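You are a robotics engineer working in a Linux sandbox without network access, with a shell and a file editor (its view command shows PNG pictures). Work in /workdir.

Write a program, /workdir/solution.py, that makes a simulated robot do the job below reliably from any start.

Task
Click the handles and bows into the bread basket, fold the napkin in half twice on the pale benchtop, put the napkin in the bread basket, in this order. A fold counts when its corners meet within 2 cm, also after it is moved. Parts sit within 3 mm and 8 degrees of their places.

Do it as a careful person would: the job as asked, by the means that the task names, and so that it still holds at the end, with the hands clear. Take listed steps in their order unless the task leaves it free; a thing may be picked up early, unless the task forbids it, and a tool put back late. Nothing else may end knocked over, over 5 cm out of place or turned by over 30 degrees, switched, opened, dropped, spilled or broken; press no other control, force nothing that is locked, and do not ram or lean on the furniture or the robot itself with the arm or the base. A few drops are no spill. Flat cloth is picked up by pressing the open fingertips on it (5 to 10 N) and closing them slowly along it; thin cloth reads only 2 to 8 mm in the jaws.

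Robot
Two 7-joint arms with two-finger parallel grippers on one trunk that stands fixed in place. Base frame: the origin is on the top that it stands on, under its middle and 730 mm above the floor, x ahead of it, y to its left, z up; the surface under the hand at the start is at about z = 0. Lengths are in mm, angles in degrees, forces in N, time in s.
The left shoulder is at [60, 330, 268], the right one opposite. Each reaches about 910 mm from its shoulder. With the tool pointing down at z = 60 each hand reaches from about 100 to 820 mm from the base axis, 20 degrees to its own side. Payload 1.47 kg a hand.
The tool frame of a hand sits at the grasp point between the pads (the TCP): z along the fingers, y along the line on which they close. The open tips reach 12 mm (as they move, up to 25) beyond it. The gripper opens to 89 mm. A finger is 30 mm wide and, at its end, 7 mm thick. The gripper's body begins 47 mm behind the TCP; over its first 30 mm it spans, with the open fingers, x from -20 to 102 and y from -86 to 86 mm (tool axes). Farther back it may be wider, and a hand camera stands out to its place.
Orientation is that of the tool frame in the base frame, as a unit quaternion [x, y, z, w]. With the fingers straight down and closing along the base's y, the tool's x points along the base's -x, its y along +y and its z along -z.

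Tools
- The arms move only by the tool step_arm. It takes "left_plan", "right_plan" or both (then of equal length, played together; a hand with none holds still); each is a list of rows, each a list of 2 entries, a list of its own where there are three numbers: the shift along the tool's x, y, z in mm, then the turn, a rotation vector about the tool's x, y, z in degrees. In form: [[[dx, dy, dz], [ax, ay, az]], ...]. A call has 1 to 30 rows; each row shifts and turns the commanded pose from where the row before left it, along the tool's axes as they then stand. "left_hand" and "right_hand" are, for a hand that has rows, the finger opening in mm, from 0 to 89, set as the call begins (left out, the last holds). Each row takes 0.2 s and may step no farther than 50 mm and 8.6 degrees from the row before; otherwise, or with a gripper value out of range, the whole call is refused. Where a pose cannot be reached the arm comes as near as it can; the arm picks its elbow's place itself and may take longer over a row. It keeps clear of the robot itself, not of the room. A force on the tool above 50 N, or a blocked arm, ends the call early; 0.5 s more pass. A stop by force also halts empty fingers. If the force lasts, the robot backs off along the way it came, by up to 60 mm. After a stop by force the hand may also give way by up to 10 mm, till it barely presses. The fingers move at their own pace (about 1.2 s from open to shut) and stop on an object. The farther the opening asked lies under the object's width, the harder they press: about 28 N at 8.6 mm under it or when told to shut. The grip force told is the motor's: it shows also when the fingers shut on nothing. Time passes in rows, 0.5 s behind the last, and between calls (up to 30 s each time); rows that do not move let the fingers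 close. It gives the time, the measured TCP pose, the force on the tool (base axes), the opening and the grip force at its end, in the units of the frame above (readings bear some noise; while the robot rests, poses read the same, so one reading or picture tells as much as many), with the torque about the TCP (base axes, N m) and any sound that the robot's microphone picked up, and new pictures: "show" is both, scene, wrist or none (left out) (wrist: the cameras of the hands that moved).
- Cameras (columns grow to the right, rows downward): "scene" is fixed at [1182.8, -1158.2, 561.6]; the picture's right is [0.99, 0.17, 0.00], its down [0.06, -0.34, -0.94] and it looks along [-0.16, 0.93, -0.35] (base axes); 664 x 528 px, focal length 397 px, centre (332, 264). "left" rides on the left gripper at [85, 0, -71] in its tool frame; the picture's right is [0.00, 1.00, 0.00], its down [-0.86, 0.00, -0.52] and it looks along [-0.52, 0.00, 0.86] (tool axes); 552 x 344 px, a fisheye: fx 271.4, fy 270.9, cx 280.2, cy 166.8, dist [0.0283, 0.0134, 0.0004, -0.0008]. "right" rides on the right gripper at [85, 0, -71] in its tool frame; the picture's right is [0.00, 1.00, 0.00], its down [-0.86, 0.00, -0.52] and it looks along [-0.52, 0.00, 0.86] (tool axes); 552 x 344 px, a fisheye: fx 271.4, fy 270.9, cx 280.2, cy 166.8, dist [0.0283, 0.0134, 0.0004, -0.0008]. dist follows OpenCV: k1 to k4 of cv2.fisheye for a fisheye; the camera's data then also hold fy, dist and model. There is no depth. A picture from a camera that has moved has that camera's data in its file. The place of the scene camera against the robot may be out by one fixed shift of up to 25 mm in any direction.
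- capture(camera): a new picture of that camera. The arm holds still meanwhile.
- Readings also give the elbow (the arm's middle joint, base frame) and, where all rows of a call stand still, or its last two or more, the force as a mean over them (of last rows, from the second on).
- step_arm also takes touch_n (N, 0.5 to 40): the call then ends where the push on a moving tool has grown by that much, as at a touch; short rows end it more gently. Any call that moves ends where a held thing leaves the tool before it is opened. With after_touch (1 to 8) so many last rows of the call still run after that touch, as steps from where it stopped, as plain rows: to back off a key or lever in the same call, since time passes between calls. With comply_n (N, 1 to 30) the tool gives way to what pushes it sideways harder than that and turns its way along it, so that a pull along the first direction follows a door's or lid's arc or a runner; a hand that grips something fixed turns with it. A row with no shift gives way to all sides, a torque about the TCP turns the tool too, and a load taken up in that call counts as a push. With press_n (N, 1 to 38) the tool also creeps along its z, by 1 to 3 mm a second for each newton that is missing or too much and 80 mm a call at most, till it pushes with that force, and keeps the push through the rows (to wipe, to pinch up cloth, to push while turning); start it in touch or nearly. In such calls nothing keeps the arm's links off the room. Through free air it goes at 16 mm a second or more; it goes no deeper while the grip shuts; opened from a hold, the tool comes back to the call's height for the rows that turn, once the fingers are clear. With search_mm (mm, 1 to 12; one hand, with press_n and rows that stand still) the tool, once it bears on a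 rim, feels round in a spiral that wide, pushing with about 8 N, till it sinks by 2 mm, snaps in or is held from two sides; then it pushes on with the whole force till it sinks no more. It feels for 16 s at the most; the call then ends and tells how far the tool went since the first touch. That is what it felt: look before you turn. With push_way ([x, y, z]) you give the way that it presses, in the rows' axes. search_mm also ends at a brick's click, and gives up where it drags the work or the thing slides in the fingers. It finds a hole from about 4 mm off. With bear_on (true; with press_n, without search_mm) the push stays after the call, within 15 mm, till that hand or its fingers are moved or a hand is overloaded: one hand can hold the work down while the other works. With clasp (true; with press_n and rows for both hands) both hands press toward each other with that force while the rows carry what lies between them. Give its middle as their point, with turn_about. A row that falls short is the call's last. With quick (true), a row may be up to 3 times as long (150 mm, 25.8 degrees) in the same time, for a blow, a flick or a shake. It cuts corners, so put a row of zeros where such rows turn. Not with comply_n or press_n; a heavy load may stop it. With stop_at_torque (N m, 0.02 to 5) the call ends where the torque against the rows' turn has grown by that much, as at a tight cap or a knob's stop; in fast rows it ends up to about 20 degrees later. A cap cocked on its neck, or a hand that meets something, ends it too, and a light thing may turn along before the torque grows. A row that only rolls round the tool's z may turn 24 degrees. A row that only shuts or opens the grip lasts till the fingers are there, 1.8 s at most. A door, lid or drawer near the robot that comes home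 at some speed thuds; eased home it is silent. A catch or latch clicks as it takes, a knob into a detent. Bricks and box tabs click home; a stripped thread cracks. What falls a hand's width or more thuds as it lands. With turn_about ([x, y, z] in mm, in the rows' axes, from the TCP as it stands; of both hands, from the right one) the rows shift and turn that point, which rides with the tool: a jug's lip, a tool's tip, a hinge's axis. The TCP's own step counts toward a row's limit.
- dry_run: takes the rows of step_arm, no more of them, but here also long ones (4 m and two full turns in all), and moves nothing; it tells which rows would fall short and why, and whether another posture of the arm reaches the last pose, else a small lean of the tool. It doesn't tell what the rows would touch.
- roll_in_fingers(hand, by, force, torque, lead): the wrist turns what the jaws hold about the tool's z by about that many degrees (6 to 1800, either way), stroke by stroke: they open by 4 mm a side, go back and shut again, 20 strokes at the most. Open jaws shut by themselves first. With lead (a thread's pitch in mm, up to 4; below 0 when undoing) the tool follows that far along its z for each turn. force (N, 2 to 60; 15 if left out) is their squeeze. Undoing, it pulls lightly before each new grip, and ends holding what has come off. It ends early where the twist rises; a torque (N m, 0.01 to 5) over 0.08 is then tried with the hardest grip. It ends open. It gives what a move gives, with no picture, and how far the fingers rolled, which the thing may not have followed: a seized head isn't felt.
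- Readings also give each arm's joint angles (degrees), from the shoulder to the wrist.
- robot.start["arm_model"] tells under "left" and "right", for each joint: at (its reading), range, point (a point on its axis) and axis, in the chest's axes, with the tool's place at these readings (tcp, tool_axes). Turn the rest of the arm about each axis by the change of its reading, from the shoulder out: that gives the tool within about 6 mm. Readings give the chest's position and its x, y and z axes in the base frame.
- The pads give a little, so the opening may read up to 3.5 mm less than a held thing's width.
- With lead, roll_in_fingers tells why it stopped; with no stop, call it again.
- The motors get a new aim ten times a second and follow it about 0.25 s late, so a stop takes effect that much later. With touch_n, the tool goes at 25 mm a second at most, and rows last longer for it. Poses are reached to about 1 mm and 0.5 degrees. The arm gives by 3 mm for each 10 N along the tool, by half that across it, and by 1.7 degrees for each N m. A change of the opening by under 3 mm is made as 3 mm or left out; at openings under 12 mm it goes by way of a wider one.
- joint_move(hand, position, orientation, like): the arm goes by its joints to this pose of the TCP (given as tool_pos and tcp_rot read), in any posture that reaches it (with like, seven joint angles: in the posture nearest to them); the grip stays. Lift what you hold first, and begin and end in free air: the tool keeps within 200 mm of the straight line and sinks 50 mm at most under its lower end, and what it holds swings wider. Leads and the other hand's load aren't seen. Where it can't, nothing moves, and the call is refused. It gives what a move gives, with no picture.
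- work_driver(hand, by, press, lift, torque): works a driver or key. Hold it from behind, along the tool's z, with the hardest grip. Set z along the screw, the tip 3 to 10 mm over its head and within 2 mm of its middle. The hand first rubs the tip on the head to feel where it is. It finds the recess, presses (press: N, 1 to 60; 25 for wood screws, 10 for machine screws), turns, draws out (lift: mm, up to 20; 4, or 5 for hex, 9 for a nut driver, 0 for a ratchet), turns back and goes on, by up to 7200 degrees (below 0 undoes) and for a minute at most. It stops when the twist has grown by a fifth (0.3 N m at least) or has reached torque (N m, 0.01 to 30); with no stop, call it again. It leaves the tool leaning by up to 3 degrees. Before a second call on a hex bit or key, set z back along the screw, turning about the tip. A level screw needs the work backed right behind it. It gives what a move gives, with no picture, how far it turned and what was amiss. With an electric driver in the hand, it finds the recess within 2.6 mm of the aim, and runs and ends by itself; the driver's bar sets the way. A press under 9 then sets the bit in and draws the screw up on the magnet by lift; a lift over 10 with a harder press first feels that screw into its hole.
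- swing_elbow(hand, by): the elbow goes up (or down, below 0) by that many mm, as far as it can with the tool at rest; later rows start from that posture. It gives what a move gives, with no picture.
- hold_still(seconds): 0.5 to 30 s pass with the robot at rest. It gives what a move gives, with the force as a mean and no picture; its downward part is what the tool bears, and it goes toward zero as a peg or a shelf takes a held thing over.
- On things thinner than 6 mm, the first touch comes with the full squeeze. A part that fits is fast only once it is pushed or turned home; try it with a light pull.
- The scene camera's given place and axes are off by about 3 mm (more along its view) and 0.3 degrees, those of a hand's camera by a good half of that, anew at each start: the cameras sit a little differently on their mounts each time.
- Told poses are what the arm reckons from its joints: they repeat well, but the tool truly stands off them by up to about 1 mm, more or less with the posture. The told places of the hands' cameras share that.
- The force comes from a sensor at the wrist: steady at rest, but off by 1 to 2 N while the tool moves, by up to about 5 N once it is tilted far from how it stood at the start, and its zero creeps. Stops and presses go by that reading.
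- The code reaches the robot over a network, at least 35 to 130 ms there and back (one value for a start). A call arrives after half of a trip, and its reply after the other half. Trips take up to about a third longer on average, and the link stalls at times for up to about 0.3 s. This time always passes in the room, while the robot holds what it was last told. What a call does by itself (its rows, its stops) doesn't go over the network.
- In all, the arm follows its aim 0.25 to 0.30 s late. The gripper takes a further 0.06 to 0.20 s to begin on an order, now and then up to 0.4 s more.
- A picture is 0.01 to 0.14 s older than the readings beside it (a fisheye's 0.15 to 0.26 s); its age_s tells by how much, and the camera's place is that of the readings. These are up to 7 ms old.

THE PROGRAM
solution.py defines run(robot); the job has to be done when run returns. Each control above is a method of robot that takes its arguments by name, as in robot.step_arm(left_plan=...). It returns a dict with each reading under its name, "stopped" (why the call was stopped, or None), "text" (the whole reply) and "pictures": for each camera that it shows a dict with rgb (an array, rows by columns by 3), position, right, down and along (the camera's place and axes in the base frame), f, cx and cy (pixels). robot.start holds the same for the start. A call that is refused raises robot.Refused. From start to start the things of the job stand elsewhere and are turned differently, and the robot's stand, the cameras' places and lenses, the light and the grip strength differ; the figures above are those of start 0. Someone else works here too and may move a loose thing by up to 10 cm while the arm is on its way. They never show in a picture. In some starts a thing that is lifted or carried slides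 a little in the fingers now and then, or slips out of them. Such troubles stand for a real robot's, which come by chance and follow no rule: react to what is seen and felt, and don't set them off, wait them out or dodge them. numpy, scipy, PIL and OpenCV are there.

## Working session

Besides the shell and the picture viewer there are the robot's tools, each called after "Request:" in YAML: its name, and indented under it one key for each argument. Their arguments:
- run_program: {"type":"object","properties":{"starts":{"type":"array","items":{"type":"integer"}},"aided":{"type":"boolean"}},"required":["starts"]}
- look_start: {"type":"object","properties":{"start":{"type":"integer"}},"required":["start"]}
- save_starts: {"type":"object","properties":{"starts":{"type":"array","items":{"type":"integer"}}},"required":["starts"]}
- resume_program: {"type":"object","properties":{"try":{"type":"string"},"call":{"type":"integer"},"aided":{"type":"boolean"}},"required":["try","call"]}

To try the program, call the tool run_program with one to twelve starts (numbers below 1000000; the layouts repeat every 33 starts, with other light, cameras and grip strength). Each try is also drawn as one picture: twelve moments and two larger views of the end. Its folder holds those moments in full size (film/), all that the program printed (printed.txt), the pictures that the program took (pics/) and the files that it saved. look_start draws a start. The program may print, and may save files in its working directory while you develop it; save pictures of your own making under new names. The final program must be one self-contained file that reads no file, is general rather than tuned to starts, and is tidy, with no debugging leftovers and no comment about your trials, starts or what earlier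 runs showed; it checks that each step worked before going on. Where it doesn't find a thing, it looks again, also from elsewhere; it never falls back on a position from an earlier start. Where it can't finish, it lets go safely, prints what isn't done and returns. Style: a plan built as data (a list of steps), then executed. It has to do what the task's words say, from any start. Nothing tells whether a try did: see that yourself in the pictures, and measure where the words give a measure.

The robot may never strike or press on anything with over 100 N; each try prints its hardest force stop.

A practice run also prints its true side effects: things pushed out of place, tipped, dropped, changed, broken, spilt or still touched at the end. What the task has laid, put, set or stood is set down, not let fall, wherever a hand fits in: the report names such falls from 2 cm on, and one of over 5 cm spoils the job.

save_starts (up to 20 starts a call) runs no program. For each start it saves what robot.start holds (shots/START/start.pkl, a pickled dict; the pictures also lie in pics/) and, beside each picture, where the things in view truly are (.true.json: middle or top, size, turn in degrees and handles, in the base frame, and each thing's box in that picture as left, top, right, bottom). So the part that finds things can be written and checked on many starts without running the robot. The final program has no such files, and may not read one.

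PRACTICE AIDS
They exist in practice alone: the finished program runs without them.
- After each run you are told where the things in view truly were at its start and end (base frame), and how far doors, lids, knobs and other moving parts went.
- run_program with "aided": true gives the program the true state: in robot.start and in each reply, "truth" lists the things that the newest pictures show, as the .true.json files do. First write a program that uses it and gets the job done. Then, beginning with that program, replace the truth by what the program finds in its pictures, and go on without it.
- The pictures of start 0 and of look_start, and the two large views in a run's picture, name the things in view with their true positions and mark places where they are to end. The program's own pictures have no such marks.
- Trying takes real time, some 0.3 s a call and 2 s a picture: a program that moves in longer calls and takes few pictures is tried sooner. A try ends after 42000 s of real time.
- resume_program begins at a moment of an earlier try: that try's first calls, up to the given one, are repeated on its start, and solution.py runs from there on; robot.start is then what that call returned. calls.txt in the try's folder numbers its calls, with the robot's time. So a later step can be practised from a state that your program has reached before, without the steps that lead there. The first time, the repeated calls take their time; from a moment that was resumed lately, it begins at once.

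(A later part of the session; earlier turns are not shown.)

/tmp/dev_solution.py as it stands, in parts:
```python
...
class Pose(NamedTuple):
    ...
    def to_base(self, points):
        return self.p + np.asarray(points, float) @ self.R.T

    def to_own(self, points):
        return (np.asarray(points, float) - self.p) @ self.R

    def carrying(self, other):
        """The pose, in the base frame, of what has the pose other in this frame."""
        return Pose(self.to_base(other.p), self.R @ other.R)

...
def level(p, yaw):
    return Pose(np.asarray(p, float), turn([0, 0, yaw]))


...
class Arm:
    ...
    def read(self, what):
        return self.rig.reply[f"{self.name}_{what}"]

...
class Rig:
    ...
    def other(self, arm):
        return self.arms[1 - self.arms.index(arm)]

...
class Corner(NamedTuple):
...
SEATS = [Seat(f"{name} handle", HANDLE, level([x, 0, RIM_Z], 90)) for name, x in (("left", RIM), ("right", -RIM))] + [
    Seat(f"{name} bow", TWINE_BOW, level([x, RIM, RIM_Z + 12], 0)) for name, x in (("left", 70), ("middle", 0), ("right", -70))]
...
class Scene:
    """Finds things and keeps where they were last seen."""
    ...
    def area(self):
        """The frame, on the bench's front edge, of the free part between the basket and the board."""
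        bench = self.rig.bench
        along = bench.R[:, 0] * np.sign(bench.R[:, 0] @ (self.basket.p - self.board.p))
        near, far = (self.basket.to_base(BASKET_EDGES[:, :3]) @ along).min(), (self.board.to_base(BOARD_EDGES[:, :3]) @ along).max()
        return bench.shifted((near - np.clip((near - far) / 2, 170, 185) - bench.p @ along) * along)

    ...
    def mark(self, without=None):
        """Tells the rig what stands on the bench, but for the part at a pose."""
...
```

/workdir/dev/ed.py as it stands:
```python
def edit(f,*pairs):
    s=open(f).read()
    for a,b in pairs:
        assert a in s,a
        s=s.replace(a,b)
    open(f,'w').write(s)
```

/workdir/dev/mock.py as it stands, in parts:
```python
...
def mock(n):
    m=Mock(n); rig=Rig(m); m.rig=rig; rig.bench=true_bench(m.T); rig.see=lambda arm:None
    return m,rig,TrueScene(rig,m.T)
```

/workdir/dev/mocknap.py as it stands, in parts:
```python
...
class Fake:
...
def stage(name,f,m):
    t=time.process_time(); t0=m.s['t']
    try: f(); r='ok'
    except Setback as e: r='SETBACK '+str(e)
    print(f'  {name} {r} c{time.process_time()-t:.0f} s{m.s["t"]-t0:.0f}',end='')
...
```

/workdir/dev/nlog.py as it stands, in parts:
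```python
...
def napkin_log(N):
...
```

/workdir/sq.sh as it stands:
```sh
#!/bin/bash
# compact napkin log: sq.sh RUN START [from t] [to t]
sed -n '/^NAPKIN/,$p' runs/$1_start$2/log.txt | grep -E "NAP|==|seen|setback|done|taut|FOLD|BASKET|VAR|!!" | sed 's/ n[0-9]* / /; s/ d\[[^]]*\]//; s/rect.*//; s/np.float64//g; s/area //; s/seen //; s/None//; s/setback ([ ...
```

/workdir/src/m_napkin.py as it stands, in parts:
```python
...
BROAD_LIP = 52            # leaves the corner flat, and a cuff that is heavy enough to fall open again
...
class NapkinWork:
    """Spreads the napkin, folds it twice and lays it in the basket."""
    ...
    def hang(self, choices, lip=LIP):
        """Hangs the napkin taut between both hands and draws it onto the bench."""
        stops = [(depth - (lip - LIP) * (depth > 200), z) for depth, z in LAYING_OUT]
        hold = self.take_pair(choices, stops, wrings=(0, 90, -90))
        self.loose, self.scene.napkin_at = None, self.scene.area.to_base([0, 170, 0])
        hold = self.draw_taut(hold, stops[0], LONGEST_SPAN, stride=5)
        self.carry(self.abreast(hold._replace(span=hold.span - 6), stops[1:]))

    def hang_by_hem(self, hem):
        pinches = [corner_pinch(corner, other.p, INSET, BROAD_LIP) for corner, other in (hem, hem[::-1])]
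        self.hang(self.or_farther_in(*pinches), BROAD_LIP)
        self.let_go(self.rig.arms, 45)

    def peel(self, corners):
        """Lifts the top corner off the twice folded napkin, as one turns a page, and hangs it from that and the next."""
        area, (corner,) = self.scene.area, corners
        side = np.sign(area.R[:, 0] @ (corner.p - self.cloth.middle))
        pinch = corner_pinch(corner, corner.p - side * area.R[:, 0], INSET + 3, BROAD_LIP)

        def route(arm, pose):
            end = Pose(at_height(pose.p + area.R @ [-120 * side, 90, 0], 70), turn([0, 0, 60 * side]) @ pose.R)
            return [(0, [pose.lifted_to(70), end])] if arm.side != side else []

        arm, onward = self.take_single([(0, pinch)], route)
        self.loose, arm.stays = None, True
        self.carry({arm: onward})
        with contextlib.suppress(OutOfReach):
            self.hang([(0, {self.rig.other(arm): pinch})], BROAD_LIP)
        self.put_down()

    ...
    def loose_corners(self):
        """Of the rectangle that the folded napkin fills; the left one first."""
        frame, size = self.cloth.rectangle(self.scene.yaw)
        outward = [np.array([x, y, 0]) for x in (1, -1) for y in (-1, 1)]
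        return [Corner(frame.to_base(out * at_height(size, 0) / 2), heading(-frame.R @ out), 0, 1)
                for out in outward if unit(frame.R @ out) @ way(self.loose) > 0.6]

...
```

```bash
cd /workdir && for s in 125 146 163; do ./sq.sh 121 $s | grep -A3 peel | cut -c1-190; done; for s in 136 149 152; do grep -B2 "^setback (fold it in half again): the layers" runs/121_start$s/log.txt | cut -c1-170; done
```

```text
1539 68,20,4,54,30,1,49,21,1,51,17,2 .28 c0:2,.98,c1:146,.95,c2:139,.92,c1:203,.89 taut 151>268 2.8,1.9 put_down peel
1618 -104,302,1,-183,11,1,130,-14,1,155,235,2 .91 c1:2,.97,c0:2,.93,c2:14,.92 taut 221>263 1.9,1.9 by_pair
1694 -133,295,5,-90,49,1,161,90,3,160,305,8 .76 put_down
1716 -129,300,1,-90,49,1,161,90,3,160,305,9 .78 c1:2,.98,c2:25,.97,c3:29,.93 draw_aside
1366 94,28,1,91,27,1,92,21,2,91,23,3 .27 c1:216,.97,c2:3,.97,c3:154,.95,c0:152,.93 taut 150>271 2.3,2.1 put_down peel
1447 -198,50,1,110,-6,1,154,255,1,-102,316,1 .92 c0:4,.98,c3:1,.98,c2:22,.94,c1:15,.9 taut 361>350 2.3,2.1 by_pair
1505 -178,287,27,40,121,1,181,317,46,-16,149,1 .41 c1:1,.97,c3:27,.94 taut 239>265 2.1,2.1 on
1550 -130,302,7,157,282,11,147,28,1,-155,85,1 .83 put_down
1054 86,55,1,81,52,1,98,36,1,103,52,1 .30 c1:209,.97,c1:130,.94,c2:5,.94,c0:146,.92 taut 150>243 2.4,1.9 put_down peel
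1126 -146,27,1,167,40,1,159,247,1,-131,264,1 .83 c0:2,.98,c1:1,.97,c3:36,.95 313,T,T taut 283>296 2.4,2.4 by_hem
1198 -148,239,2,163,238,2,164,24,1,-145,33,14 .88 c2:2,.98,c0:52,.97,c3:2,.95,c1:49,.95 310,T,T done: spread taut 270>279 1.9,1.9
1266 -150,28,1,164,24,1,163,21,1,-145,29,14 .54 done: fold in half SB: the two hands do not get at the strip put_down
--
1500 95,43,1,89,49,2,79,31,1,77,28,3 .29 c1:215,.97,c1:151,.97,c0:3,.93 taut 150>190 1.9,3.6 put_down peel
1570 -51,285,1,50,63,4,163,246,1,-35,260,2 .46 c2:1,.98,c1:47,.96,c0:36,.94 taut 216>350 1.9,1.7 by_pair
1626 -143,308,41,28,172,1,192,288,54,-3,178,6 .31 taut 209>231 1.7,1.7 on
1679 -106,310,4,106,253,26,181,83,2,-79,149,1 .70 put_down
   == smooth
  NAP t1672 n250 [[-114,43,2],[189,55,2],[195,55,1],[-114,39,1]] d[303,309,4,6,303,309] area 0.51 rect [318,154]
setback (fold it in half again): the layers do not lie in line: the napkin measures [318. 154.], with a notch of 11
   == smooth
  NAP t1187 n128 [[-53,75,23],[-52,78,21],[-131,57,1],[-129,47,1]] d[4,83,84,84,85,10] area 0.15 rect [112,155]
setback (fold it in half again): the layers do not lie in line: the napkin measures [112. 155.], with a notch of 25
   == smooth
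  NAP t1412 n145 [[-52,524,104],[-36,540,116],[-22,548,96],[-52,543,99]] d[26,39,20,26,24,31] area 0.35 rect [169,246]
setback (fold it in half again): the layers do not lie in line: the napkin measures [169. 246.], with a notch of 58
```

```bash
cd /workdir && cat > /tmp/e.py <<'E'
exec(open('/workdir/dev/ed.py').read())
edit('src/m_napkin.py',('self.hang([(0, {self.rig.other(arm): pinch})], BROAD_LIP)','self.hang([(0, {self.rig.other(arm): pinch})])'))
E
python3 /tmp/e.py; ./mk.sh dev/dbg.py dev/plog.py dev/plog2.py dev/ts.py dev/nlog.py dev/g8.py; cat > /tmp/mg8.py <<'E'
import sys
exec(open('/workdir/dev/mocknap.py').read().split("for n in map")[0])
LOG=[]
exec(open('/workdir/dev/nlog.py').read())
for n in (4,5,28,0):
    m,rig,ts=mock(n); scene=Scene(rig); scene.board,scene.basket=ts.board,ts.basket; scene.racked=[]; scene.filled=SEATS; scene.mark(); print(rig.bench.to_own(scene.area.p))
B=scene.area; N=NapkinWork(scene); rig.flip_cost=6; rig.truth=[]; napkin_log(N)
sq=B.carrying(level([-25,175,0],0)); N.cloth=Fake(sq,(306,306)); N.hem=tuple(Corner(sq.to_base([x,-153,0]),scene.yaw+a,0,1) for x,a in((153,135),(-153,45)))
stage('hem',lambda:N.hang_by_hem(N.hem),m); stage('fold1',N.fold_once,m)
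N.cloth=Fake(B.carrying(level([8,98,0],0)),(316,160)); N.check_strip=lambda:None; m.grip=4
stage('fold2',N.fold_again,m)
N.cloth=Fake(B.carrying(level([0,98,0],0)),(160,160))
stage('peel',lambda:N.peel(N.loose_corners()),m)
E
python3 /tmp/mg8.py | cut -c1-130; python3 dev/mockparts.py 0 | cut -c1-400
```

```text
checked
[0. 0. 0.]
[15.4  0.   0. ]
[14.9 -0.   0. ]
[ 2.2 -0.   0. ]
   pinch 32 [('l', '?', '[114,74]', 2.0)]
   pinch 32 [('r', '?', '[-160,74]', 2.0)]
   pair span 274 [0, 0] [2.0, 2.0]
   taut 274>274 [2.0, 2.0]
   hung span 268 [2.0, 2.0] t37
   let go [('l', 2.0, 0), ('r', 2.0, 0)]
   == hang_by_hem
  hem ok c0 s39   pinch 32 [('l', '?', '[108,175]', 2.0)]
   pinch 32 [('r', '?', '[-154,175]', 2.0)]
   pair span 262 [0, 0] [2.0, 2.0]
   taut 262>266 [2.0, 2.0]
   hanging not in truth
   landed not in truth
   let go [('l', 2.0, 0), ('r', 2.0, 0)]
  fold1 ok c0 s42   pinch 44 [('l', '?', '[10,30]', 4), ('r', '?', '[10,166]', 4)]
   taut 137>141 [4, 4]
   hanging not in truth
   landed not in truth
   let go [('l', 4, 0), ('r', 4, 0)]
  fold2 ok c0 s36   pinch 32 [('r', '?', '[63,70]', 4)]
   pinch 32 [('l', '?', '[63,70]', 4)]
   pair span 150 [90, 90] [4, 4]
   taut 150>161 [4, 4]
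   hung span 155 [4, 4] t158
   let go [('l', 4, 0), ('r', 4, 0)]
   == put_down
   == peel
  peel ok c0 s43
  h r t0 l40 1;   h r t93 l-43 1;   b r t52 l-34 1;   b r t180 l30 0;lay t90 z24 [-320.  370.];  b r t90 l-40 1; setback (click in the right bow): no loose bow is to be seen setback (click in the right bow): no loose bow is to be seen setback (click in the right bow): no loose bow is to be seen setback (click in the right bow): no loose bow is to be seen setback (click in the right bow): no loose 
```

Request:
run_program:
  starts: [101,104,105,106,108,109,112,160,169,113,116,119]
  aided: true

```text
start 101: the program ran to its end; ended at 2072 s after 1261 calls; force stops 0; side effects: bb cloth is still touched; picture: runs/127_start101/film.png
truly, at the start (base frame, mm): rope handle middle [731.0, -372.0, 44.0], turned 126.0 degrees; rope handle middle [702.0, -332.0, 44.0], turned 126.0 degrees; twine bow middle [543.0, -222.0, 19.0], turned 71.0 degrees; twine bow middle [665.0, -223.0, 25.0], turned 126.0 degrees; twine bow middle [607.0, -159.0, 11.0], turned -169.0 degrees; napkin middle [341.0, -246.0, 12.0], its own corners [[486.0, -210.0, 1.0], [416.0, -236.0, 1.0], [180.0, -270.0, 1.0], [381.0, -323.0, 1.0]], 30% lying open; pale benchtop top [276.0, -247.0, 0.0], turned 135.0 degrees; bread basket top [187.0, 103.0, 5.0], turned 135.0 degrees; wound flower pot middle [283.0, -657.0, 38.0], turned 135.0 degrees; handle board middle [666.0, -284.0, 11.0], turned 126.0 degrees; bread basket middle [187.0, 103.0, 23.0], turned 135.0 degrees; lantern foot middle [389.0, -764.0, 83.0], turned 135.0 degrees
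truly, at the end (base frame, mm): rope handle middle [270.0, 14.0, 68.0], turned -45.0 degrees; rope handle middle [103.0, 180.0, 68.0], turned 135.0 degrees; twine bow middle [153.0, -36.0, 49.0], turned -46.0 degrees; twine bow middle [54.0, 63.0, 49.0], turned 136.0 degrees; twine bow middle [103.0, 14.0, 49.0], turned -43.0 degrees; napkin middle [347.0, 14.0, 33.0], its own corners [[294.0, 89.0, 37.0], [313.0, -25.0, 28.0], [425.0, 60.0, 22.0], [383.0, 40.0, 3.0]], 23% lying open; pale benchtop top [276.0, -247.0, 0.0], turned 135.0 degrees; bread basket middle [186.0, 97.0, 23.0], turned 135.0 degrees; lantern foot middle [389.0, -764.0, 83.0], turned 135.0 degrees; handle board middle [666.0, -284.0, 11.0], turned 126.0 degrees; wound flower pot middle [283.0, -657.0, 38.0], turned 135.0 degrees; dyed twine ball middle [432.0, -891.0, 34.0], turned -5.0 degrees

start 104: the program ran to its end; ended at 2503 s after 1520 calls; force stops 0; side effects: none; picture: runs/127_start104/film.png
truly, at the start (base frame, mm): rope handle middle [756.0, -327.0, 44.0], turned 148.0 degrees; rope handle middle [714.0, -301.0, 44.0], turned 148.0 degrees; twine bow middle [640.0, -296.0, 25.0], turned 148.0 degrees; twine bow middle [671.0, -198.0, 12.0], turned 129.0 degrees; twine bow middle [537.0, -285.0, 14.0], turned -66.0 degrees; napkin middle [322.0, -216.0, 16.0], its own corners [[452.0, -192.0, 1.0], [385.0, -209.0, 1.0], [161.0, -236.0, 2.0], [360.0, -260.0, 1.0]], 27% lying open; pale benchtop top [276.0, -247.0, 0.0], turned 135.0 degrees; bread basket top [187.0, 103.0, 5.0], turned 135.0 degrees; wound flower pot middle [283.0, -657.0, 38.0], turned 135.0 degrees; lantern foot middle [389.0, -764.0, 83.0], turned 135.0 degrees; handle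 board middle [663.0, -269.0, 11.0], turned 148.0 degrees; bread basket middle [187.0, 103.0, 23.0], turned 135.0 degrees
truly, at the end (base frame, mm): rope handle middle [103.0, 184.0, 68.0], turned 135.0 degrees; rope handle middle [270.0, 18.0, 68.0], turned -45.0 degrees; twine bow middle [54.0, 67.0, 49.0], turned 137.0 degrees; twine bow middle [154.0, -32.0, 49.0], turned 136.0 degrees; twine bow middle [104.0, 17.0, 49.0], turned 136.0 degrees; napkin middle [431.0, -83.0, 4.0], its own corners [[638.0, -73.0, 1.0], [459.0, -251.0, 29.0], [294.0, -29.0, 1.0], [410.0, 120.0, 1.0]], 77% lying open; pale benchtop top [276.0, -247.0, 0.0], turned 135.0 degrees; bread basket top [187.0, 101.0, 5.0], turned 135.0 degrees; lantern foot middle [389.0, -764.0, 83.0], turned 135.0 degrees; wound flower pot middle [283.0, -657.0, 38.0], turned 135.0 degrees; handle board middle [663.0, -269.0, 11.0], turned 148.0 degrees; dyed twine ball middle [432.0, -891.0, 34.0], turned -5.0 degrees

start 105: the program ran to its end; ended at 2504 s after 1539 calls; force stops 0; side effects: none; picture: runs/127_start105/film.png
truly, at the start (base frame, mm): rope handle middle [709.0, -377.0, 44.0], turned 131.0 degrees; rope handle middle [676.0, -339.0, 44.0], turned 131.0 degrees; twine bow middle [619.0, -345.0, 19.0], turned 45.0 degrees; twine bow middle [638.0, -199.0, 19.0], turned -40.0 degrees; twine bow middle [536.0, -182.0, 9.0], turned -7.0 degrees; napkin middle [384.0, -210.0, 15.0], its own corners [[514.0, -141.0, 1.0], [465.0, -172.0, 1.0], [237.0, -257.0, 3.0], [411.0, -241.0, 1.0]], 26% lying open; pale benchtop top [276.0, -247.0, 0.0], turned 135.0 degrees; bread basket top [187.0, 103.0, 5.0], turned 135.0 degrees; handle board middle [636.0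, -294.0, 11.0], turned 131.0 degrees; bread basket middle [187.0, 103.0, 23.0], turned 135.0 degrees; wound flower pot middle [283.0, -658.0, 38.0], turned 135.0 degrees; lantern foot middle [389.0, -764.0, 83.0], turned 135.0 degrees
truly, at the end (base frame, mm): rope handle middle [103.0, 183.0, 68.0], turned 135.0 degrees; rope handle middle [263.0, 92.0, 23.0], turned -94.0 degrees; twine bow middle [601.0, -347.0, 19.0], turned 40.0 degrees; twine bow middle [630.0, -203.0, 19.0], turned -44.0 degrees; twine bow middle [520.0, -193.0, 11.0], turned 37.0 degrees; napkin middle [484.0, -25.0, 2.0], its own corners [[426.0, 139.0, 1.0], [647.0, -81.0, 6.0], [643.0, -86.0, 6.0], [425.0, 138.0, 1.0]], 51% lying open; pale benchtop top [276.0, -247.0, 0.0], turned 135.0 degrees; bread basket top [186.0, 101.0, 5.0], turned 135.0 degrees; handle board middle [622.0, -298.0, 11.0], turned 127.0 degrees; bread basket middle [186.0, 101.0, 23.0], turned 135.0 degrees

start 106: the program ran to its end; ended at 2501 s after 1533 calls; force stops 0; side effects: bb cloth is still touched; picture: runs/127_start106/film.png
truly, at the start (base frame, mm): rope handle middle [721.0, -382.0, 44.0], turned 132.0 degrees; rope handle middle [687.0, -345.0, 44.0], turned 132.0 degrees; twine bow middle [609.0, -350.0, 19.0], turned 145.0 degrees; twine bow middle [604.0, -179.0, 19.0], turned 117.0 degrees; twine bow middle [693.0, -240.0, 10.0], turned -51.0 degrees; napkin middle [346.0, -124.0, 12.0], its own corners [[492.0, -112.0, 3.0], [425.0, -129.0, 1.0], [180.0, -153.0, 1.0], [352.0, -189.0, 1.0]], 26% lying open; pale benchtop top [276.0, -247.0, 0.0], turned 135.0 degrees; bread basket top [187.0, 103.0, 5.0], turned 135.0 degrees; handle board middle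 [647.0, -301.0, 11.0], turned 132.0 degrees; wound flower pot middle [283.0, -657.0, 38.0], turned 135.0 degrees; bread basket middle [187.0, 103.0, 23.0], turned 135.0 degrees
truly, at the end (base frame, mm): rope handle middle [102.0, 187.0, 68.0], turned 136.0 degrees; rope handle middle [268.0, 22.0, 68.0], turned 135.0 degrees; twine bow middle [120.0, 89.0, 13.0], turned 89.0 degrees; twine bow middle [608.0, -541.0, 11.0], turned 148.0 degrees; twine bow middle [702.0, -239.0, 12.0], turned -105.0 degrees; napkin middle [390.0, -117.0, 6.0], its own corners [[402.0, -191.0, 3.0], [257.0, -100.0, 9.0], [383.0, 82.0, 16.0], [533.0, -61.0, 2.0]], 62% lying open; pale benchtop top [276.0, -247.0, 0.0], turned 135.0 degrees; bread basket top [185.0, 105.0, 5.0], turned 135.0 degrees; bread basket middle [185.0, 105.0, 23.0], turned 135.0 degrees; handle board middle [647.0, -301.0, 11.0], turned 132.0 degrees

start 108: the program ran to its end; ended at 2035 s after 1245 calls; force stops 2, the hardest at 56 N; side effects: bb cloth is still touched; picture: runs/127_start108/film.png
truly, at the start (base frame, mm): rope handle middle [755.0, -378.0, 44.0], turned 133.0 degrees; rope handle middle [721.0, -341.0, 44.0], turned 133.0 degrees; twine bow middle [598.0, -181.0, 10.0], turned 100.0 degrees; twine bow middle [732.0, -292.0, 19.0], turned -109.0 degrees; twine bow middle [605.0, -322.0, 11.0], turned 133.0 degrees; napkin middle [324.0, -122.0, 14.0], its own corners [[468.0, -103.0, 2.0], [411.0, -124.0, 1.0], [164.0, -89.0, 2.0], [318.0, -154.0, 1.0]], 31% lying open; pale benchtop top [276.0, -247.0, 0.0], turned 135.0 degrees; bread basket top [187.0, 103.0, 5.0], turned 135.0 degrees; bread basket middle [187.0, 103.0, 23.0], turned 135.0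 degrees; wound flower pot middle [283.0, -657.0, 38.0], turned 135.0 degrees; handle board middle [680.0, -298.0, 11.0], turned 133.0 degrees; lantern foot middle [389.0, -764.0, 83.0], turned 135.0 degrees
truly, at the end (base frame, mm): rope handle middle [271.0, 15.0, 68.0], turned 135.0 degrees; rope handle middle [104.0, 181.0, 68.0], turned 135.0 degrees; twine bow middle [55.0, 64.0, 49.0], turned -42.0 degrees; twine bow middle [155.0, -35.0, 49.0], turned -43.0 degrees; twine bow middle [105.0, 15.0, 49.0], turned 135.0 degrees; napkin middle [372.0, -182.0, 18.0], its own corners [[331.0, -185.0, 30.0], [356.0, -196.0, 50.0], [245.0, -63.0, 15.0], [355.0, -186.0, 6.0]], 18% lying open; pale benchtop top [276.0, -247.0, 0.0], turned 135.0 degrees; bread basket middle [188.0, 98.0, 23.0], turned 135.0 degrees; handle board middle [679.0, -299.0, 11.0], turned 133.0 degrees; wound flower pot middle [283.0, -657.0, 38.0], turned 135.0 degrees
truly, parts that move: door turns from 0 (shut) to 100 (open) degrees: 0 at the start, 0 to 0 on the way, 0 at the end

start 109: the program ran to its end; ended at 2348 s after 1425 calls; force stops 1, the hardest at 68 N; side effects: none; picture: runs/127_start109/film.png
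truly, at the start (base frame, mm): rope handle middle [712.0, -369.0, 44.0], turned 126.0 degrees; rope handle middle [682.0, -328.0, 44.0], turned 126.0 degrees; twine bow middle [528.0, -258.0, 14.0], turned -60.0 degrees; twine bow middle [568.0, -307.0, 14.0], turned -87.0 degrees; twine bow middle [677.0, -271.0, 24.0], turned 39.0 degrees; napkin middle [362.0, -197.0, 12.0], its own corners [[487.0, -123.0, 1.0], [428.0, -176.0, 1.0], [213.0, -252.0, 1.0], [396.0, -248.0, 1.0]], 27% lying open; pale benchtop top [276.0, -247.0, 0.0], turned 135.0 degrees; bread basket top [187.0, 103.0, 5.0], turned 135.0 degrees; wound flower pot middle [283.0, -657.0, 38.0], turned 135.0 degrees; handle board middle [647.0, -279.0, 11.0], turned 126.0 degrees; lantern foot middle [389.0, -764.0, 83.0], turned 135.0 degrees; bread basket middle [187.0, 103.0, 23.0], turned 135.0 degrees
truly, at the end (base frame, mm): rope handle middle [270.0, 16.0, 68.0], turned -45.0 degrees; rope handle middle [104.0, 183.0, 68.0], turned 135.0 degrees; twine bow middle [104.0, 16.0, 49.0], turned 135.0 degrees; twine bow middle [153.0, -33.0, 49.0], turned -45.0 degrees; twine bow middle [54.0, 66.0, 49.0], turned 137.0 degrees; napkin middle [484.0, -26.0, 3.0], its own corners [[475.0, 75.0, 1.0], [480.0, 81.0, 6.0], [483.0, 82.0, 2.0], [484.0, 79.0, 1.0]], 26% lying open; pale benchtop top [276.0, -247.0, 0.0], turned 135.0 degrees; bread basket top [187.0, 99.0, 5.0], turned 135.0 degrees; bread basket middle [187.0, 99.0, 23.0], turned 135.0 degrees; handle board middle [647.0, -279.0, 11.0], turned 126.0 degrees

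start 112: the program ran to its end; ended at 2220 s after 1318 calls; force stops 0; side effects: bb cloth is still touched; picture: runs/127_start112/film.png
truly, at the start (base frame, mm): rope handle middle [762.0, -318.0, 44.0], turned 160.0 degrees; rope handle middle [714.0, -302.0, 44.0], turned 160.0 degrees; twine bow middle [643.0, -343.0, 18.0], turned 46.0 degrees; twine bow middle [622.0, -232.0, 25.0], turned 160.0 degrees; twine bow middle [538.0, -259.0, 20.0], turned -121.0 degrees; napkin middle [331.0, -230.0, 14.0], its own corners [[470.0, -168.0, 1.0], [417.0, -215.0, 1.0], [173.0, -256.0, 1.0], [355.0, -283.0, 1.0]], 26% lying open; pale benchtop top [276.0, -247.0, 0.0], turned 135.0 degrees; bread basket top [187.0, 103.0, 5.0], turned 135.0 degrees; bread basket middle [187.0, 103.0, 23.0], turned 135.0 degrees; wound flower pot middle [283.0, -657.0, 38.0], turned 135.0 degrees; handle board middle [658.0, -282.0, 11.0], turned 160.0 degrees; lantern foot middle [389.0, -764.0, 83.0], turned 135.0 degrees
truly, at the end (base frame, mm): rope handle middle [269.0, 15.0, 68.0], turned 135.0 degrees; rope handle middle [103.0, 180.0, 68.0], turned 135.0 degrees; twine bow middle [153.0, -35.0, 49.0], turned -44.0 degrees; twine bow middle [53.0, 63.0, 49.0], turned 137.0 degrees; twine bow middle [103.0, 14.0, 49.0], turned -46.0 degrees; napkin middle [484.0, -29.0, 2.0], its own corners [[427.0, 132.0, 7.0], [434.0, 126.0, 5.0], [638.0, -98.0, 1.0], [639.0, -92.0, 2.0]], 48% lying open; pale benchtop top [276.0, -247.0, 0.0], turned 135.0 degrees; bread basket top [186.0, 97.0, 5.0], turned 135.0 degrees; bread basket middle [186.0, 97.0, 23.0], turned 135.0 degrees; handle board middle [659.0, -282.0, 11.0], turned 161.0 degrees

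start 160: the program ran to its end; ended at 2198 s after 1505 calls; force stops 0; side effects: bb cloth on the floor; picture: runs/127_start160/film.png
truly, at the start (base frame, mm): rope handle middle [700.0, -391.0, 44.0], turned 125.0 degrees; rope handle middle [672.0, -350.0, 44.0], turned 125.0 degrees; twine bow middle [530.0, -245.0, 19.0], turned -146.0 degrees; twine bow middle [617.0, -162.0, 19.0], turned -37.0 degrees; twine bow middle [697.0, -258.0, 10.0], turned -66.0 degrees; napkin middle [379.0, -190.0, 14.0], its own corners [[505.0, -130.0, 1.0], [442.0, -160.0, 1.0], [217.0, -229.0, 1.0], [424.0, -241.0, 1.0]], 31% lying open; pale benchtop top [276.0, -247.0, 0.0], turned 135.0 degrees; bread basket top [187.0, 103.0, 5.0], turned 135.0 degrees; wound flower pot middle [283.0, -657.0, 38.0], turned 135.0 degrees; handle board middle [637.0, -301.0, 11.0], turned 125.0 degrees; bread basket middle [187.0, 103.0, 23.0], turned 135.0 degrees; lantern foot middle [389.0, -764.0, 83.0], turned 135.0 degrees
truly, at the end (base frame, mm): rope handle middle [269.0, 16.0, 68.0], turned -45.0 degrees; rope handle middle [103.0, 182.0, 68.0], turned 135.0 degrees; twine bow middle [103.0, 16.0, 49.0], turned -47.0 degrees; twine bow middle [152.0, -34.0, 49.0], turned -45.0 degrees; twine bow middle [53.0, 66.0, 49.0], turned -44.0 degrees; pale benchtop top [276.0, -247.0, 0.0], turned 135.0 degrees; bread basket top [186.0, 99.0, 5.0], turned 135.0 degrees; wound flower pot middle [283.0, -657.0, 38.0], turned 135.0 degrees

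start 169: the program ran to its end; ended at 2250 s after 1402 calls; force stops 0; side effects: bb cloth is still touched; picture: runs/127_start169/film.png
truly, at the start (base frame, mm): rope handle middle [411.0, -567.0, 44.0], turned 91.0 degrees; rope handle middle [409.0, -517.0, 44.0], turned 91.0 degrees; twine bow middle [339.0, -362.0, 17.0], turned -45.0 degrees; twine bow middle [473.0, -417.0, 19.0], turned -103.0 degrees; twine bow middle [445.0, -322.0, 19.0], turned -47.0 degrees; napkin middle [241.0, -151.0, 15.0], its own corners [[370.0, -219.0, 1.0], [311.0, -204.0, 1.0], [131.0, -47.0, 1.0], [212.0, -187.0, 7.0]], 24% lying open; pale benchtop top [170.0, -120.0, 0.0], turned 90.0 degrees; bread basket top [355.0, 190.0, 5.0], turned 90.0 degrees; bread basket middle [355.0, 190.0, 23.0], turned 90.0 degrees; handle board middle [408.0, -457.0, 11.0], turned 91.0 degrees
truly, at the end (base frame, mm): rope handle middle [353.0, 67.0, 68.0], turned 90.0 degrees; rope handle middle [353.0, 302.0, 68.0], turned 90.0 degrees; twine bow middle [236.0, 255.0, 49.0], turned -90.0 degrees; twine bow middle [235.0, 115.0, 49.0], turned -90.0 degrees; twine bow middle [235.0, 185.0, 49.0], turned -91.0 degrees; napkin middle [406.0, -104.0, 3.0], its own corners [[323.0, -15.0, 5.0], [284.0, -240.0, 15.0], [548.0, -263.0, 3.0], [540.0, -11.0, 3.0]], 74% lying open; pale benchtop top [170.0, -120.0, 0.0], turned 90.0 degrees; bread basket top [353.0, 185.0, 5.0], turned 90.0 degrees; bread basket middle [353.0, 185.0, 23.0], turned 90.0 degrees

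start 113: the program ran to its end; ended at 2217 s after 1276 calls; force stops 0; side effects: bb cloth is still touched; picture: runs/127_start113/film.png
truly, at the start (base frame, mm): rope handle middle [344.0, -665.0, 44.0], turned 103.0 degrees; rope handle middle [333.0, -616.0, 44.0], turned 103.0 degrees; twine bow middle [238.0, -565.0, 14.0], turned -91.0 degrees; twine bow middle [249.0, -427.0, 10.0], turned -38.0 degrees; twine bow middle [326.0, -432.0, 19.0], turned 169.0 degrees; napkin middle [72.0, -180.0, 13.0], its own corners [[213.0, -233.0, 9.0], [148.0, -230.0, 1.0], [-28.0, -67.0, 1.0], [51.0, -247.0, 1.0]], 30% lying open; pale benchtop top [70.0, -220.0, 0.0], turned 90.0 degrees; bread basket top [255.0, 90.0, 5.0], turned 90.0 degrees; lantern foot middle [-215.0, -665.0, 83.0], turned 90.0 degrees; bread basket middle [255.0, 90.0, 23.0], turned 90.0 degrees; handle board middle [319.0, -558.0, 11.0], turned 103.0 degrees; dyed twine ball middle [-275.0, -785.0, 34.0], turned -50.0 degrees; wound flower pot middle [-215.0, -515.0, 38.0], turned 90.0 degrees
truly, at the end (base frame, mm): rope handle middle [254.0, 202.0, 68.0], turned 90.0 degrees; napkin middle [270.0, -203.0, 4.0], its own corners [[136.0, -68.0, 5.0], [388.0, -45.0, 3.0], [426.0, -348.0, 1.0], [156.0, -351.0, 16.0]], 84% lying open; pale benchtop top [70.0, -220.0, 0.0], turned 90.0 degrees; bread basket top [253.0, 84.0, 5.0], turned 90.0 degrees; bread basket middle [253.0, 84.0, 23.0], turned 90.0 degrees; handle board middle [319.0, -559.0, 11.0], turned 103.0 degrees

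start 116: the program ran to its end; ended at 2084 s after 1281 calls; force stops 0; side effects: none; picture: runs/127_start116/film.png
truly, at the start (base frame, mm): rope handle middle [399.0, -200.0, 44.0], turned 99.0 degrees; rope handle middle [392.0, -151.0, 44.0], turned 99.0 degrees; twine bow middle [305.0, 10.0, 19.0], turned 176.0 degrees; twine bow middle [409.0, -37.0, 25.0], turned 99.0 degrees; twine bow middle [418.0, 35.0, 19.0], turned 180.0 degrees; napkin middle [253.0, 190.0, 14.0], its own corners [[396.0, 155.0, 1.0], [322.0, 159.0, 1.0], [102.0, 259.0, 1.0], [259.0, 126.0, 1.0]], 31% lying open; pale benchtop top [120.0, 230.0, 0.0], turned 90.0 degrees; bread basket top [305.0, 540.0, 5.0], turned 90.0 degrees; handle board middle [382.0, -92.0, 11.0], turned 99.0 degrees; bread basket middle [305.0, 540.0, 23.0], turned 90.0 degrees
truly, at the end (base frame, mm): rope handle middle [309.0, 502.0, 68.0], turned 97.0 degrees; rope handle middle [279.0, 735.0, 68.0], turned 97.0 degrees; twine bow middle [186.0, 534.0, 49.0], turned -84.0 degrees; twine bow middle [168.0, 673.0, 49.0], turned 98.0 degrees; twine bow middle [177.0, 604.0, 49.0], turned -83.0 degrees; napkin middle [340.0, 307.0, 2.0], its own corners [[467.0, 474.0, 1.0], [497.0, 169.0, 1.0], [291.0, 140.0, 8.0], [280.0, 454.0, 2.0]], 79% lying open; pale benchtop top [120.0, 230.0, 0.0], turned 90.0 degrees; bread basket top [294.0, 619.0, 5.0], turned 97.0 degrees; handle board middle [382.0, -92.0, 11.0], turned 99.0 degrees; bread basket middle [294.0, 619.0, 23.0], turned 97.0 degrees; dyed twine ball middle [-105.0, 795.0, 31.0], turned -50.0 degrees

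start 119: the program ran to its end; ended at 2313 s after 1447 calls; force stops 0; side effects: bb cloth is still touched; picture: runs/127_start119/film.png
truly, at the start (base frame, mm): rope handle middle [370.0, -499.0, 44.0], turned 86.0 degrees; rope handle middle [374.0, -449.0, 44.0], turned 86.0 degrees; twine bow middle [415.0, -258.0, 16.0], turned -160.0 degrees; twine bow middle [417.0, -341.0, 25.0], turned 86.0 degrees; twine bow middle [346.0, -246.0, 10.0], turned -64.0 degrees; napkin middle [241.0, -78.0, 14.0], its own corners [[370.0, -173.0, 1.0], [303.0, -131.0, 1.0], [110.0, 34.0, 1.0], [184.0, -138.0, 1.0]], 29% lying open; pale benchtop top [120.0, -70.0, 0.0], turned 90.0 degrees; bread basket top [305.0, 240.0, 5.0], turned 90.0 degrees; handle board middle [378.0, -389.0, 11.0], turned 86.0 degrees; bread basket middle [305.0, 240.0, 23.0], turned 90.0 degrees
truly, at the end (base frame, mm): rope handle middle [304.0, 118.0, 68.0], turned 90.0 degrees; rope handle middle [305.0, 353.0, 68.0], turned 90.0 degrees; twine bow middle [187.0, 166.0, 49.0], turned -89.0 degrees; twine bow middle [187.0, 306.0, 49.0], turned 90.0 degrees; twine bow middle [187.0, 236.0, 49.0], turned -90.0 degrees; napkin middle [355.0, -49.0, 30.0], its own corners [[291.0, -210.0, 79.0], [501.0, -183.0, 1.0], [475.0, 117.0, 6.0], [287.0, 35.0, 94.0]], 66% lying open; pale benchtop top [120.0, -70.0, 0.0], turned 90.0 degrees; bread basket top [304.0, 235.0, 5.0], turned 90.0 degrees; bread basket middle [304.0, 235.0, 23.0], turned 90.0 degrees; handle board middle [378.0, -388.0, 11.0], turned 86.0 degrees
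```

```bash
cd /workdir; ls runs | grep ^127; grep -E "FOLD2|BASKET" runs/127_start*/log.txt | cut -c1-200
```

```text
127_start101
127_start104
127_start105
127_start106
127_start108
127_start109
127_start112
127_start113
127_start116
127_start119
127_start160
127_start169
runs/127_start101/log.txt:  FOLD2 10 True t1590 n159
runs/127_start101/log.txt:  BASKET 17 True t1652 n171
runs/127_start105/log.txt:  FOLD2 37 False t1932 n305
runs/127_start108/log.txt:  FOLD2 117 False t950 n102
runs/127_start108/log.txt:  FOLD2 21 True t1425 n149
runs/127_start108/log.txt:  FOLD2 24 True t1880 n190
runs/127_start109/log.txt:  FOLD2 15 True t1915 n204
runs/127_start109/log.txt:  BASKET 20 True t1980 n216
runs/127_start109/log.txt:  FOLD2 11 True t2346 n254
runs/127_start113/log.txt:  FOLD2 25 True t1078 n113
runs/127_start113/log.txt:  FOLD2 27 True t1448 n143
runs/127_start116/log.txt:  FOLD2 8 True t1112 n121
runs/127_start116/log.txt:  BASKET 22 True t1188 n133
runs/127_start116/log.txt:  FOLD2 9 True t1708 n183
runs/127_start116/log.txt:  BASKET 17 True t1782 n197
runs/127_start119/log.txt:  FOLD2 14 True t1218 n127
runs/127_start119/log.txt:  BASKET 23 True t1283 n139
runs/127_start119/log.txt:  FOLD2 16 True t1754 n191
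runs/127_start119/log.txt:  BASKET 14 False t1820 n203
runs/127_start169/log.txt:  FOLD2 22 False t1184 n136
runs/127_start169/log.txt:  FOLD2 8 True t1798 n196
runs/127_start169/log.txt:  BASKET 23 True t1875 n208
```

```bash
cd /workdir; python3 /tmp/pl.py 127 | cut -c1-260 | head -150
```

```text
101:  | 100Tr40 s9 n6 pT | 172Tr-0 s9 n7 pT | 264Lr-0 s7 n4 h-1 pT | 379Lr-40 s9 n4 h-0 pT | 480Lr-40 s9 n3 h-0 pT | END 569 b
104:  | 95Tr40 n0 <can't get there> laid 166Tr20 s2 n2 pT | 250Fr3~ laid 309Fl-43 s8 n1 h-0 pT | 402Lr0 s9 n5 h-1 pT | 517Lr10~ laid 564Lr-60 <bow has slipped> laid 617Lr0~ laid <fingers missed bow> 691Lr32~ laid h7 <way to bow> 765Lr-50 s9 n1 h-0 pT | 866Lr30
105:  | 96Tr40 n0 <can't get there> laid 157Tr20 s5 n3 pT | <to be seen> <to be seen> h-8 <gets at handle> PARTS TIM
106:  | 94Tr40 <handle has slipped> laid 136Tr40 s9 n30 <into its holes> laid 309Fr-43 s11 n0 <swung in fingers> <handle has slipped> laid 391Tr20 s9 n2 pT | 473Fr-3~ laid 538Fl-43 <handle has slipped> laid 624Fr7~ laid 689Fl-43 s9 n22 h5 <has not clicked> 817
108:  | 94Tr40 s9 n1 pT | 154Tr0 s9 n1 pT | 227Lr-23 s8 n2 str h-1 pT | 341Lr-40 s9 n6 h-0 pT | 449Lr-60 s7 n3 h-1 pT | END 534 b
109:  | 96Tr40 s9 n5 pT | 167Tr0 s9 n9 pT | 266Lr0 s7 n1 str h-1 pT | 373Lr30~ laid 417Lr-60~ laid 461Lr-60 s9 n1 h-1 pT | 550Lr-60~ laid <fingers missed bow> <where it was> 656Ll-10~ laid 711Lr-50 s8 n1 str h-0 pT | END 846 b
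112:  | 101Tr40 s9 n1 pT | 159Tr0 s9 n6 pT | 254Lr-0 s8 n5 str <stand in line> 354Lr-0 s7 n5 h-1 pT | 478Lr-38 s9 n3 h-0 pT | 581Lr-24~ laid 630Lr-60 s8 n1 h-0 pT | END 720 b
113:  | 107Tr0 s9 n6 pT | 173Tr0 s9 n6 pT | 277Ll-40 s8 n2 h-1 pT | 394Lr-25 s7 n6 str h-1 pT | 546Lr-60~ laid 604Lr-50 s7 n2 str h-1 pT | END 712 b
116:  | 88Tl0 s9 n3 pT | 145Tl10 s9 n4 pT | 233Ll14 s8 n10 str h-0 pT | 384Ll-30 s8 n2 h-1 pT | 486Ll-40 s8 n7 h-2 pT | END 583 b
119:  | 98Tr20 s8 n21 pT | 205Tr0 s9 n5 pT | 303Lr20 n0 <can't get there> laid 378Ll-16 s9 n1 h-2 pT | 478Lr-24 s8 n1 str h-2 pT | 638Lr0~ laid 691Ll30~ laid 750Lr-46 s8 n1 h-1 pT | END 812 b
160:  | 95Tr40 s9 n22 pT | 209Tr0 s9 n4 pF h-0 pT | 318Lr-24 s8 n5 str <stand in line> 416Lr-0 s9 n1 h-1 pT | h-2 526Lr-50 s9 n3 h-1 pT | 621Lr-40 s9 n1 h-1 pT | END 698 b
169:  | 88Tr-0 s9 n1 pT | 140Tr-0 s9 n1 pT | h11 <way to bow> 261Lr-54 s9 n1 str h-2 pT | h10 <way to bow> h12 <way to bow> 447Lr30~ laid 503Lr-36 s8 n1 h-1 pT | 586Lr30~ laid 646Lr-50 s8 n3 str h-1 pT | END 748 b
```

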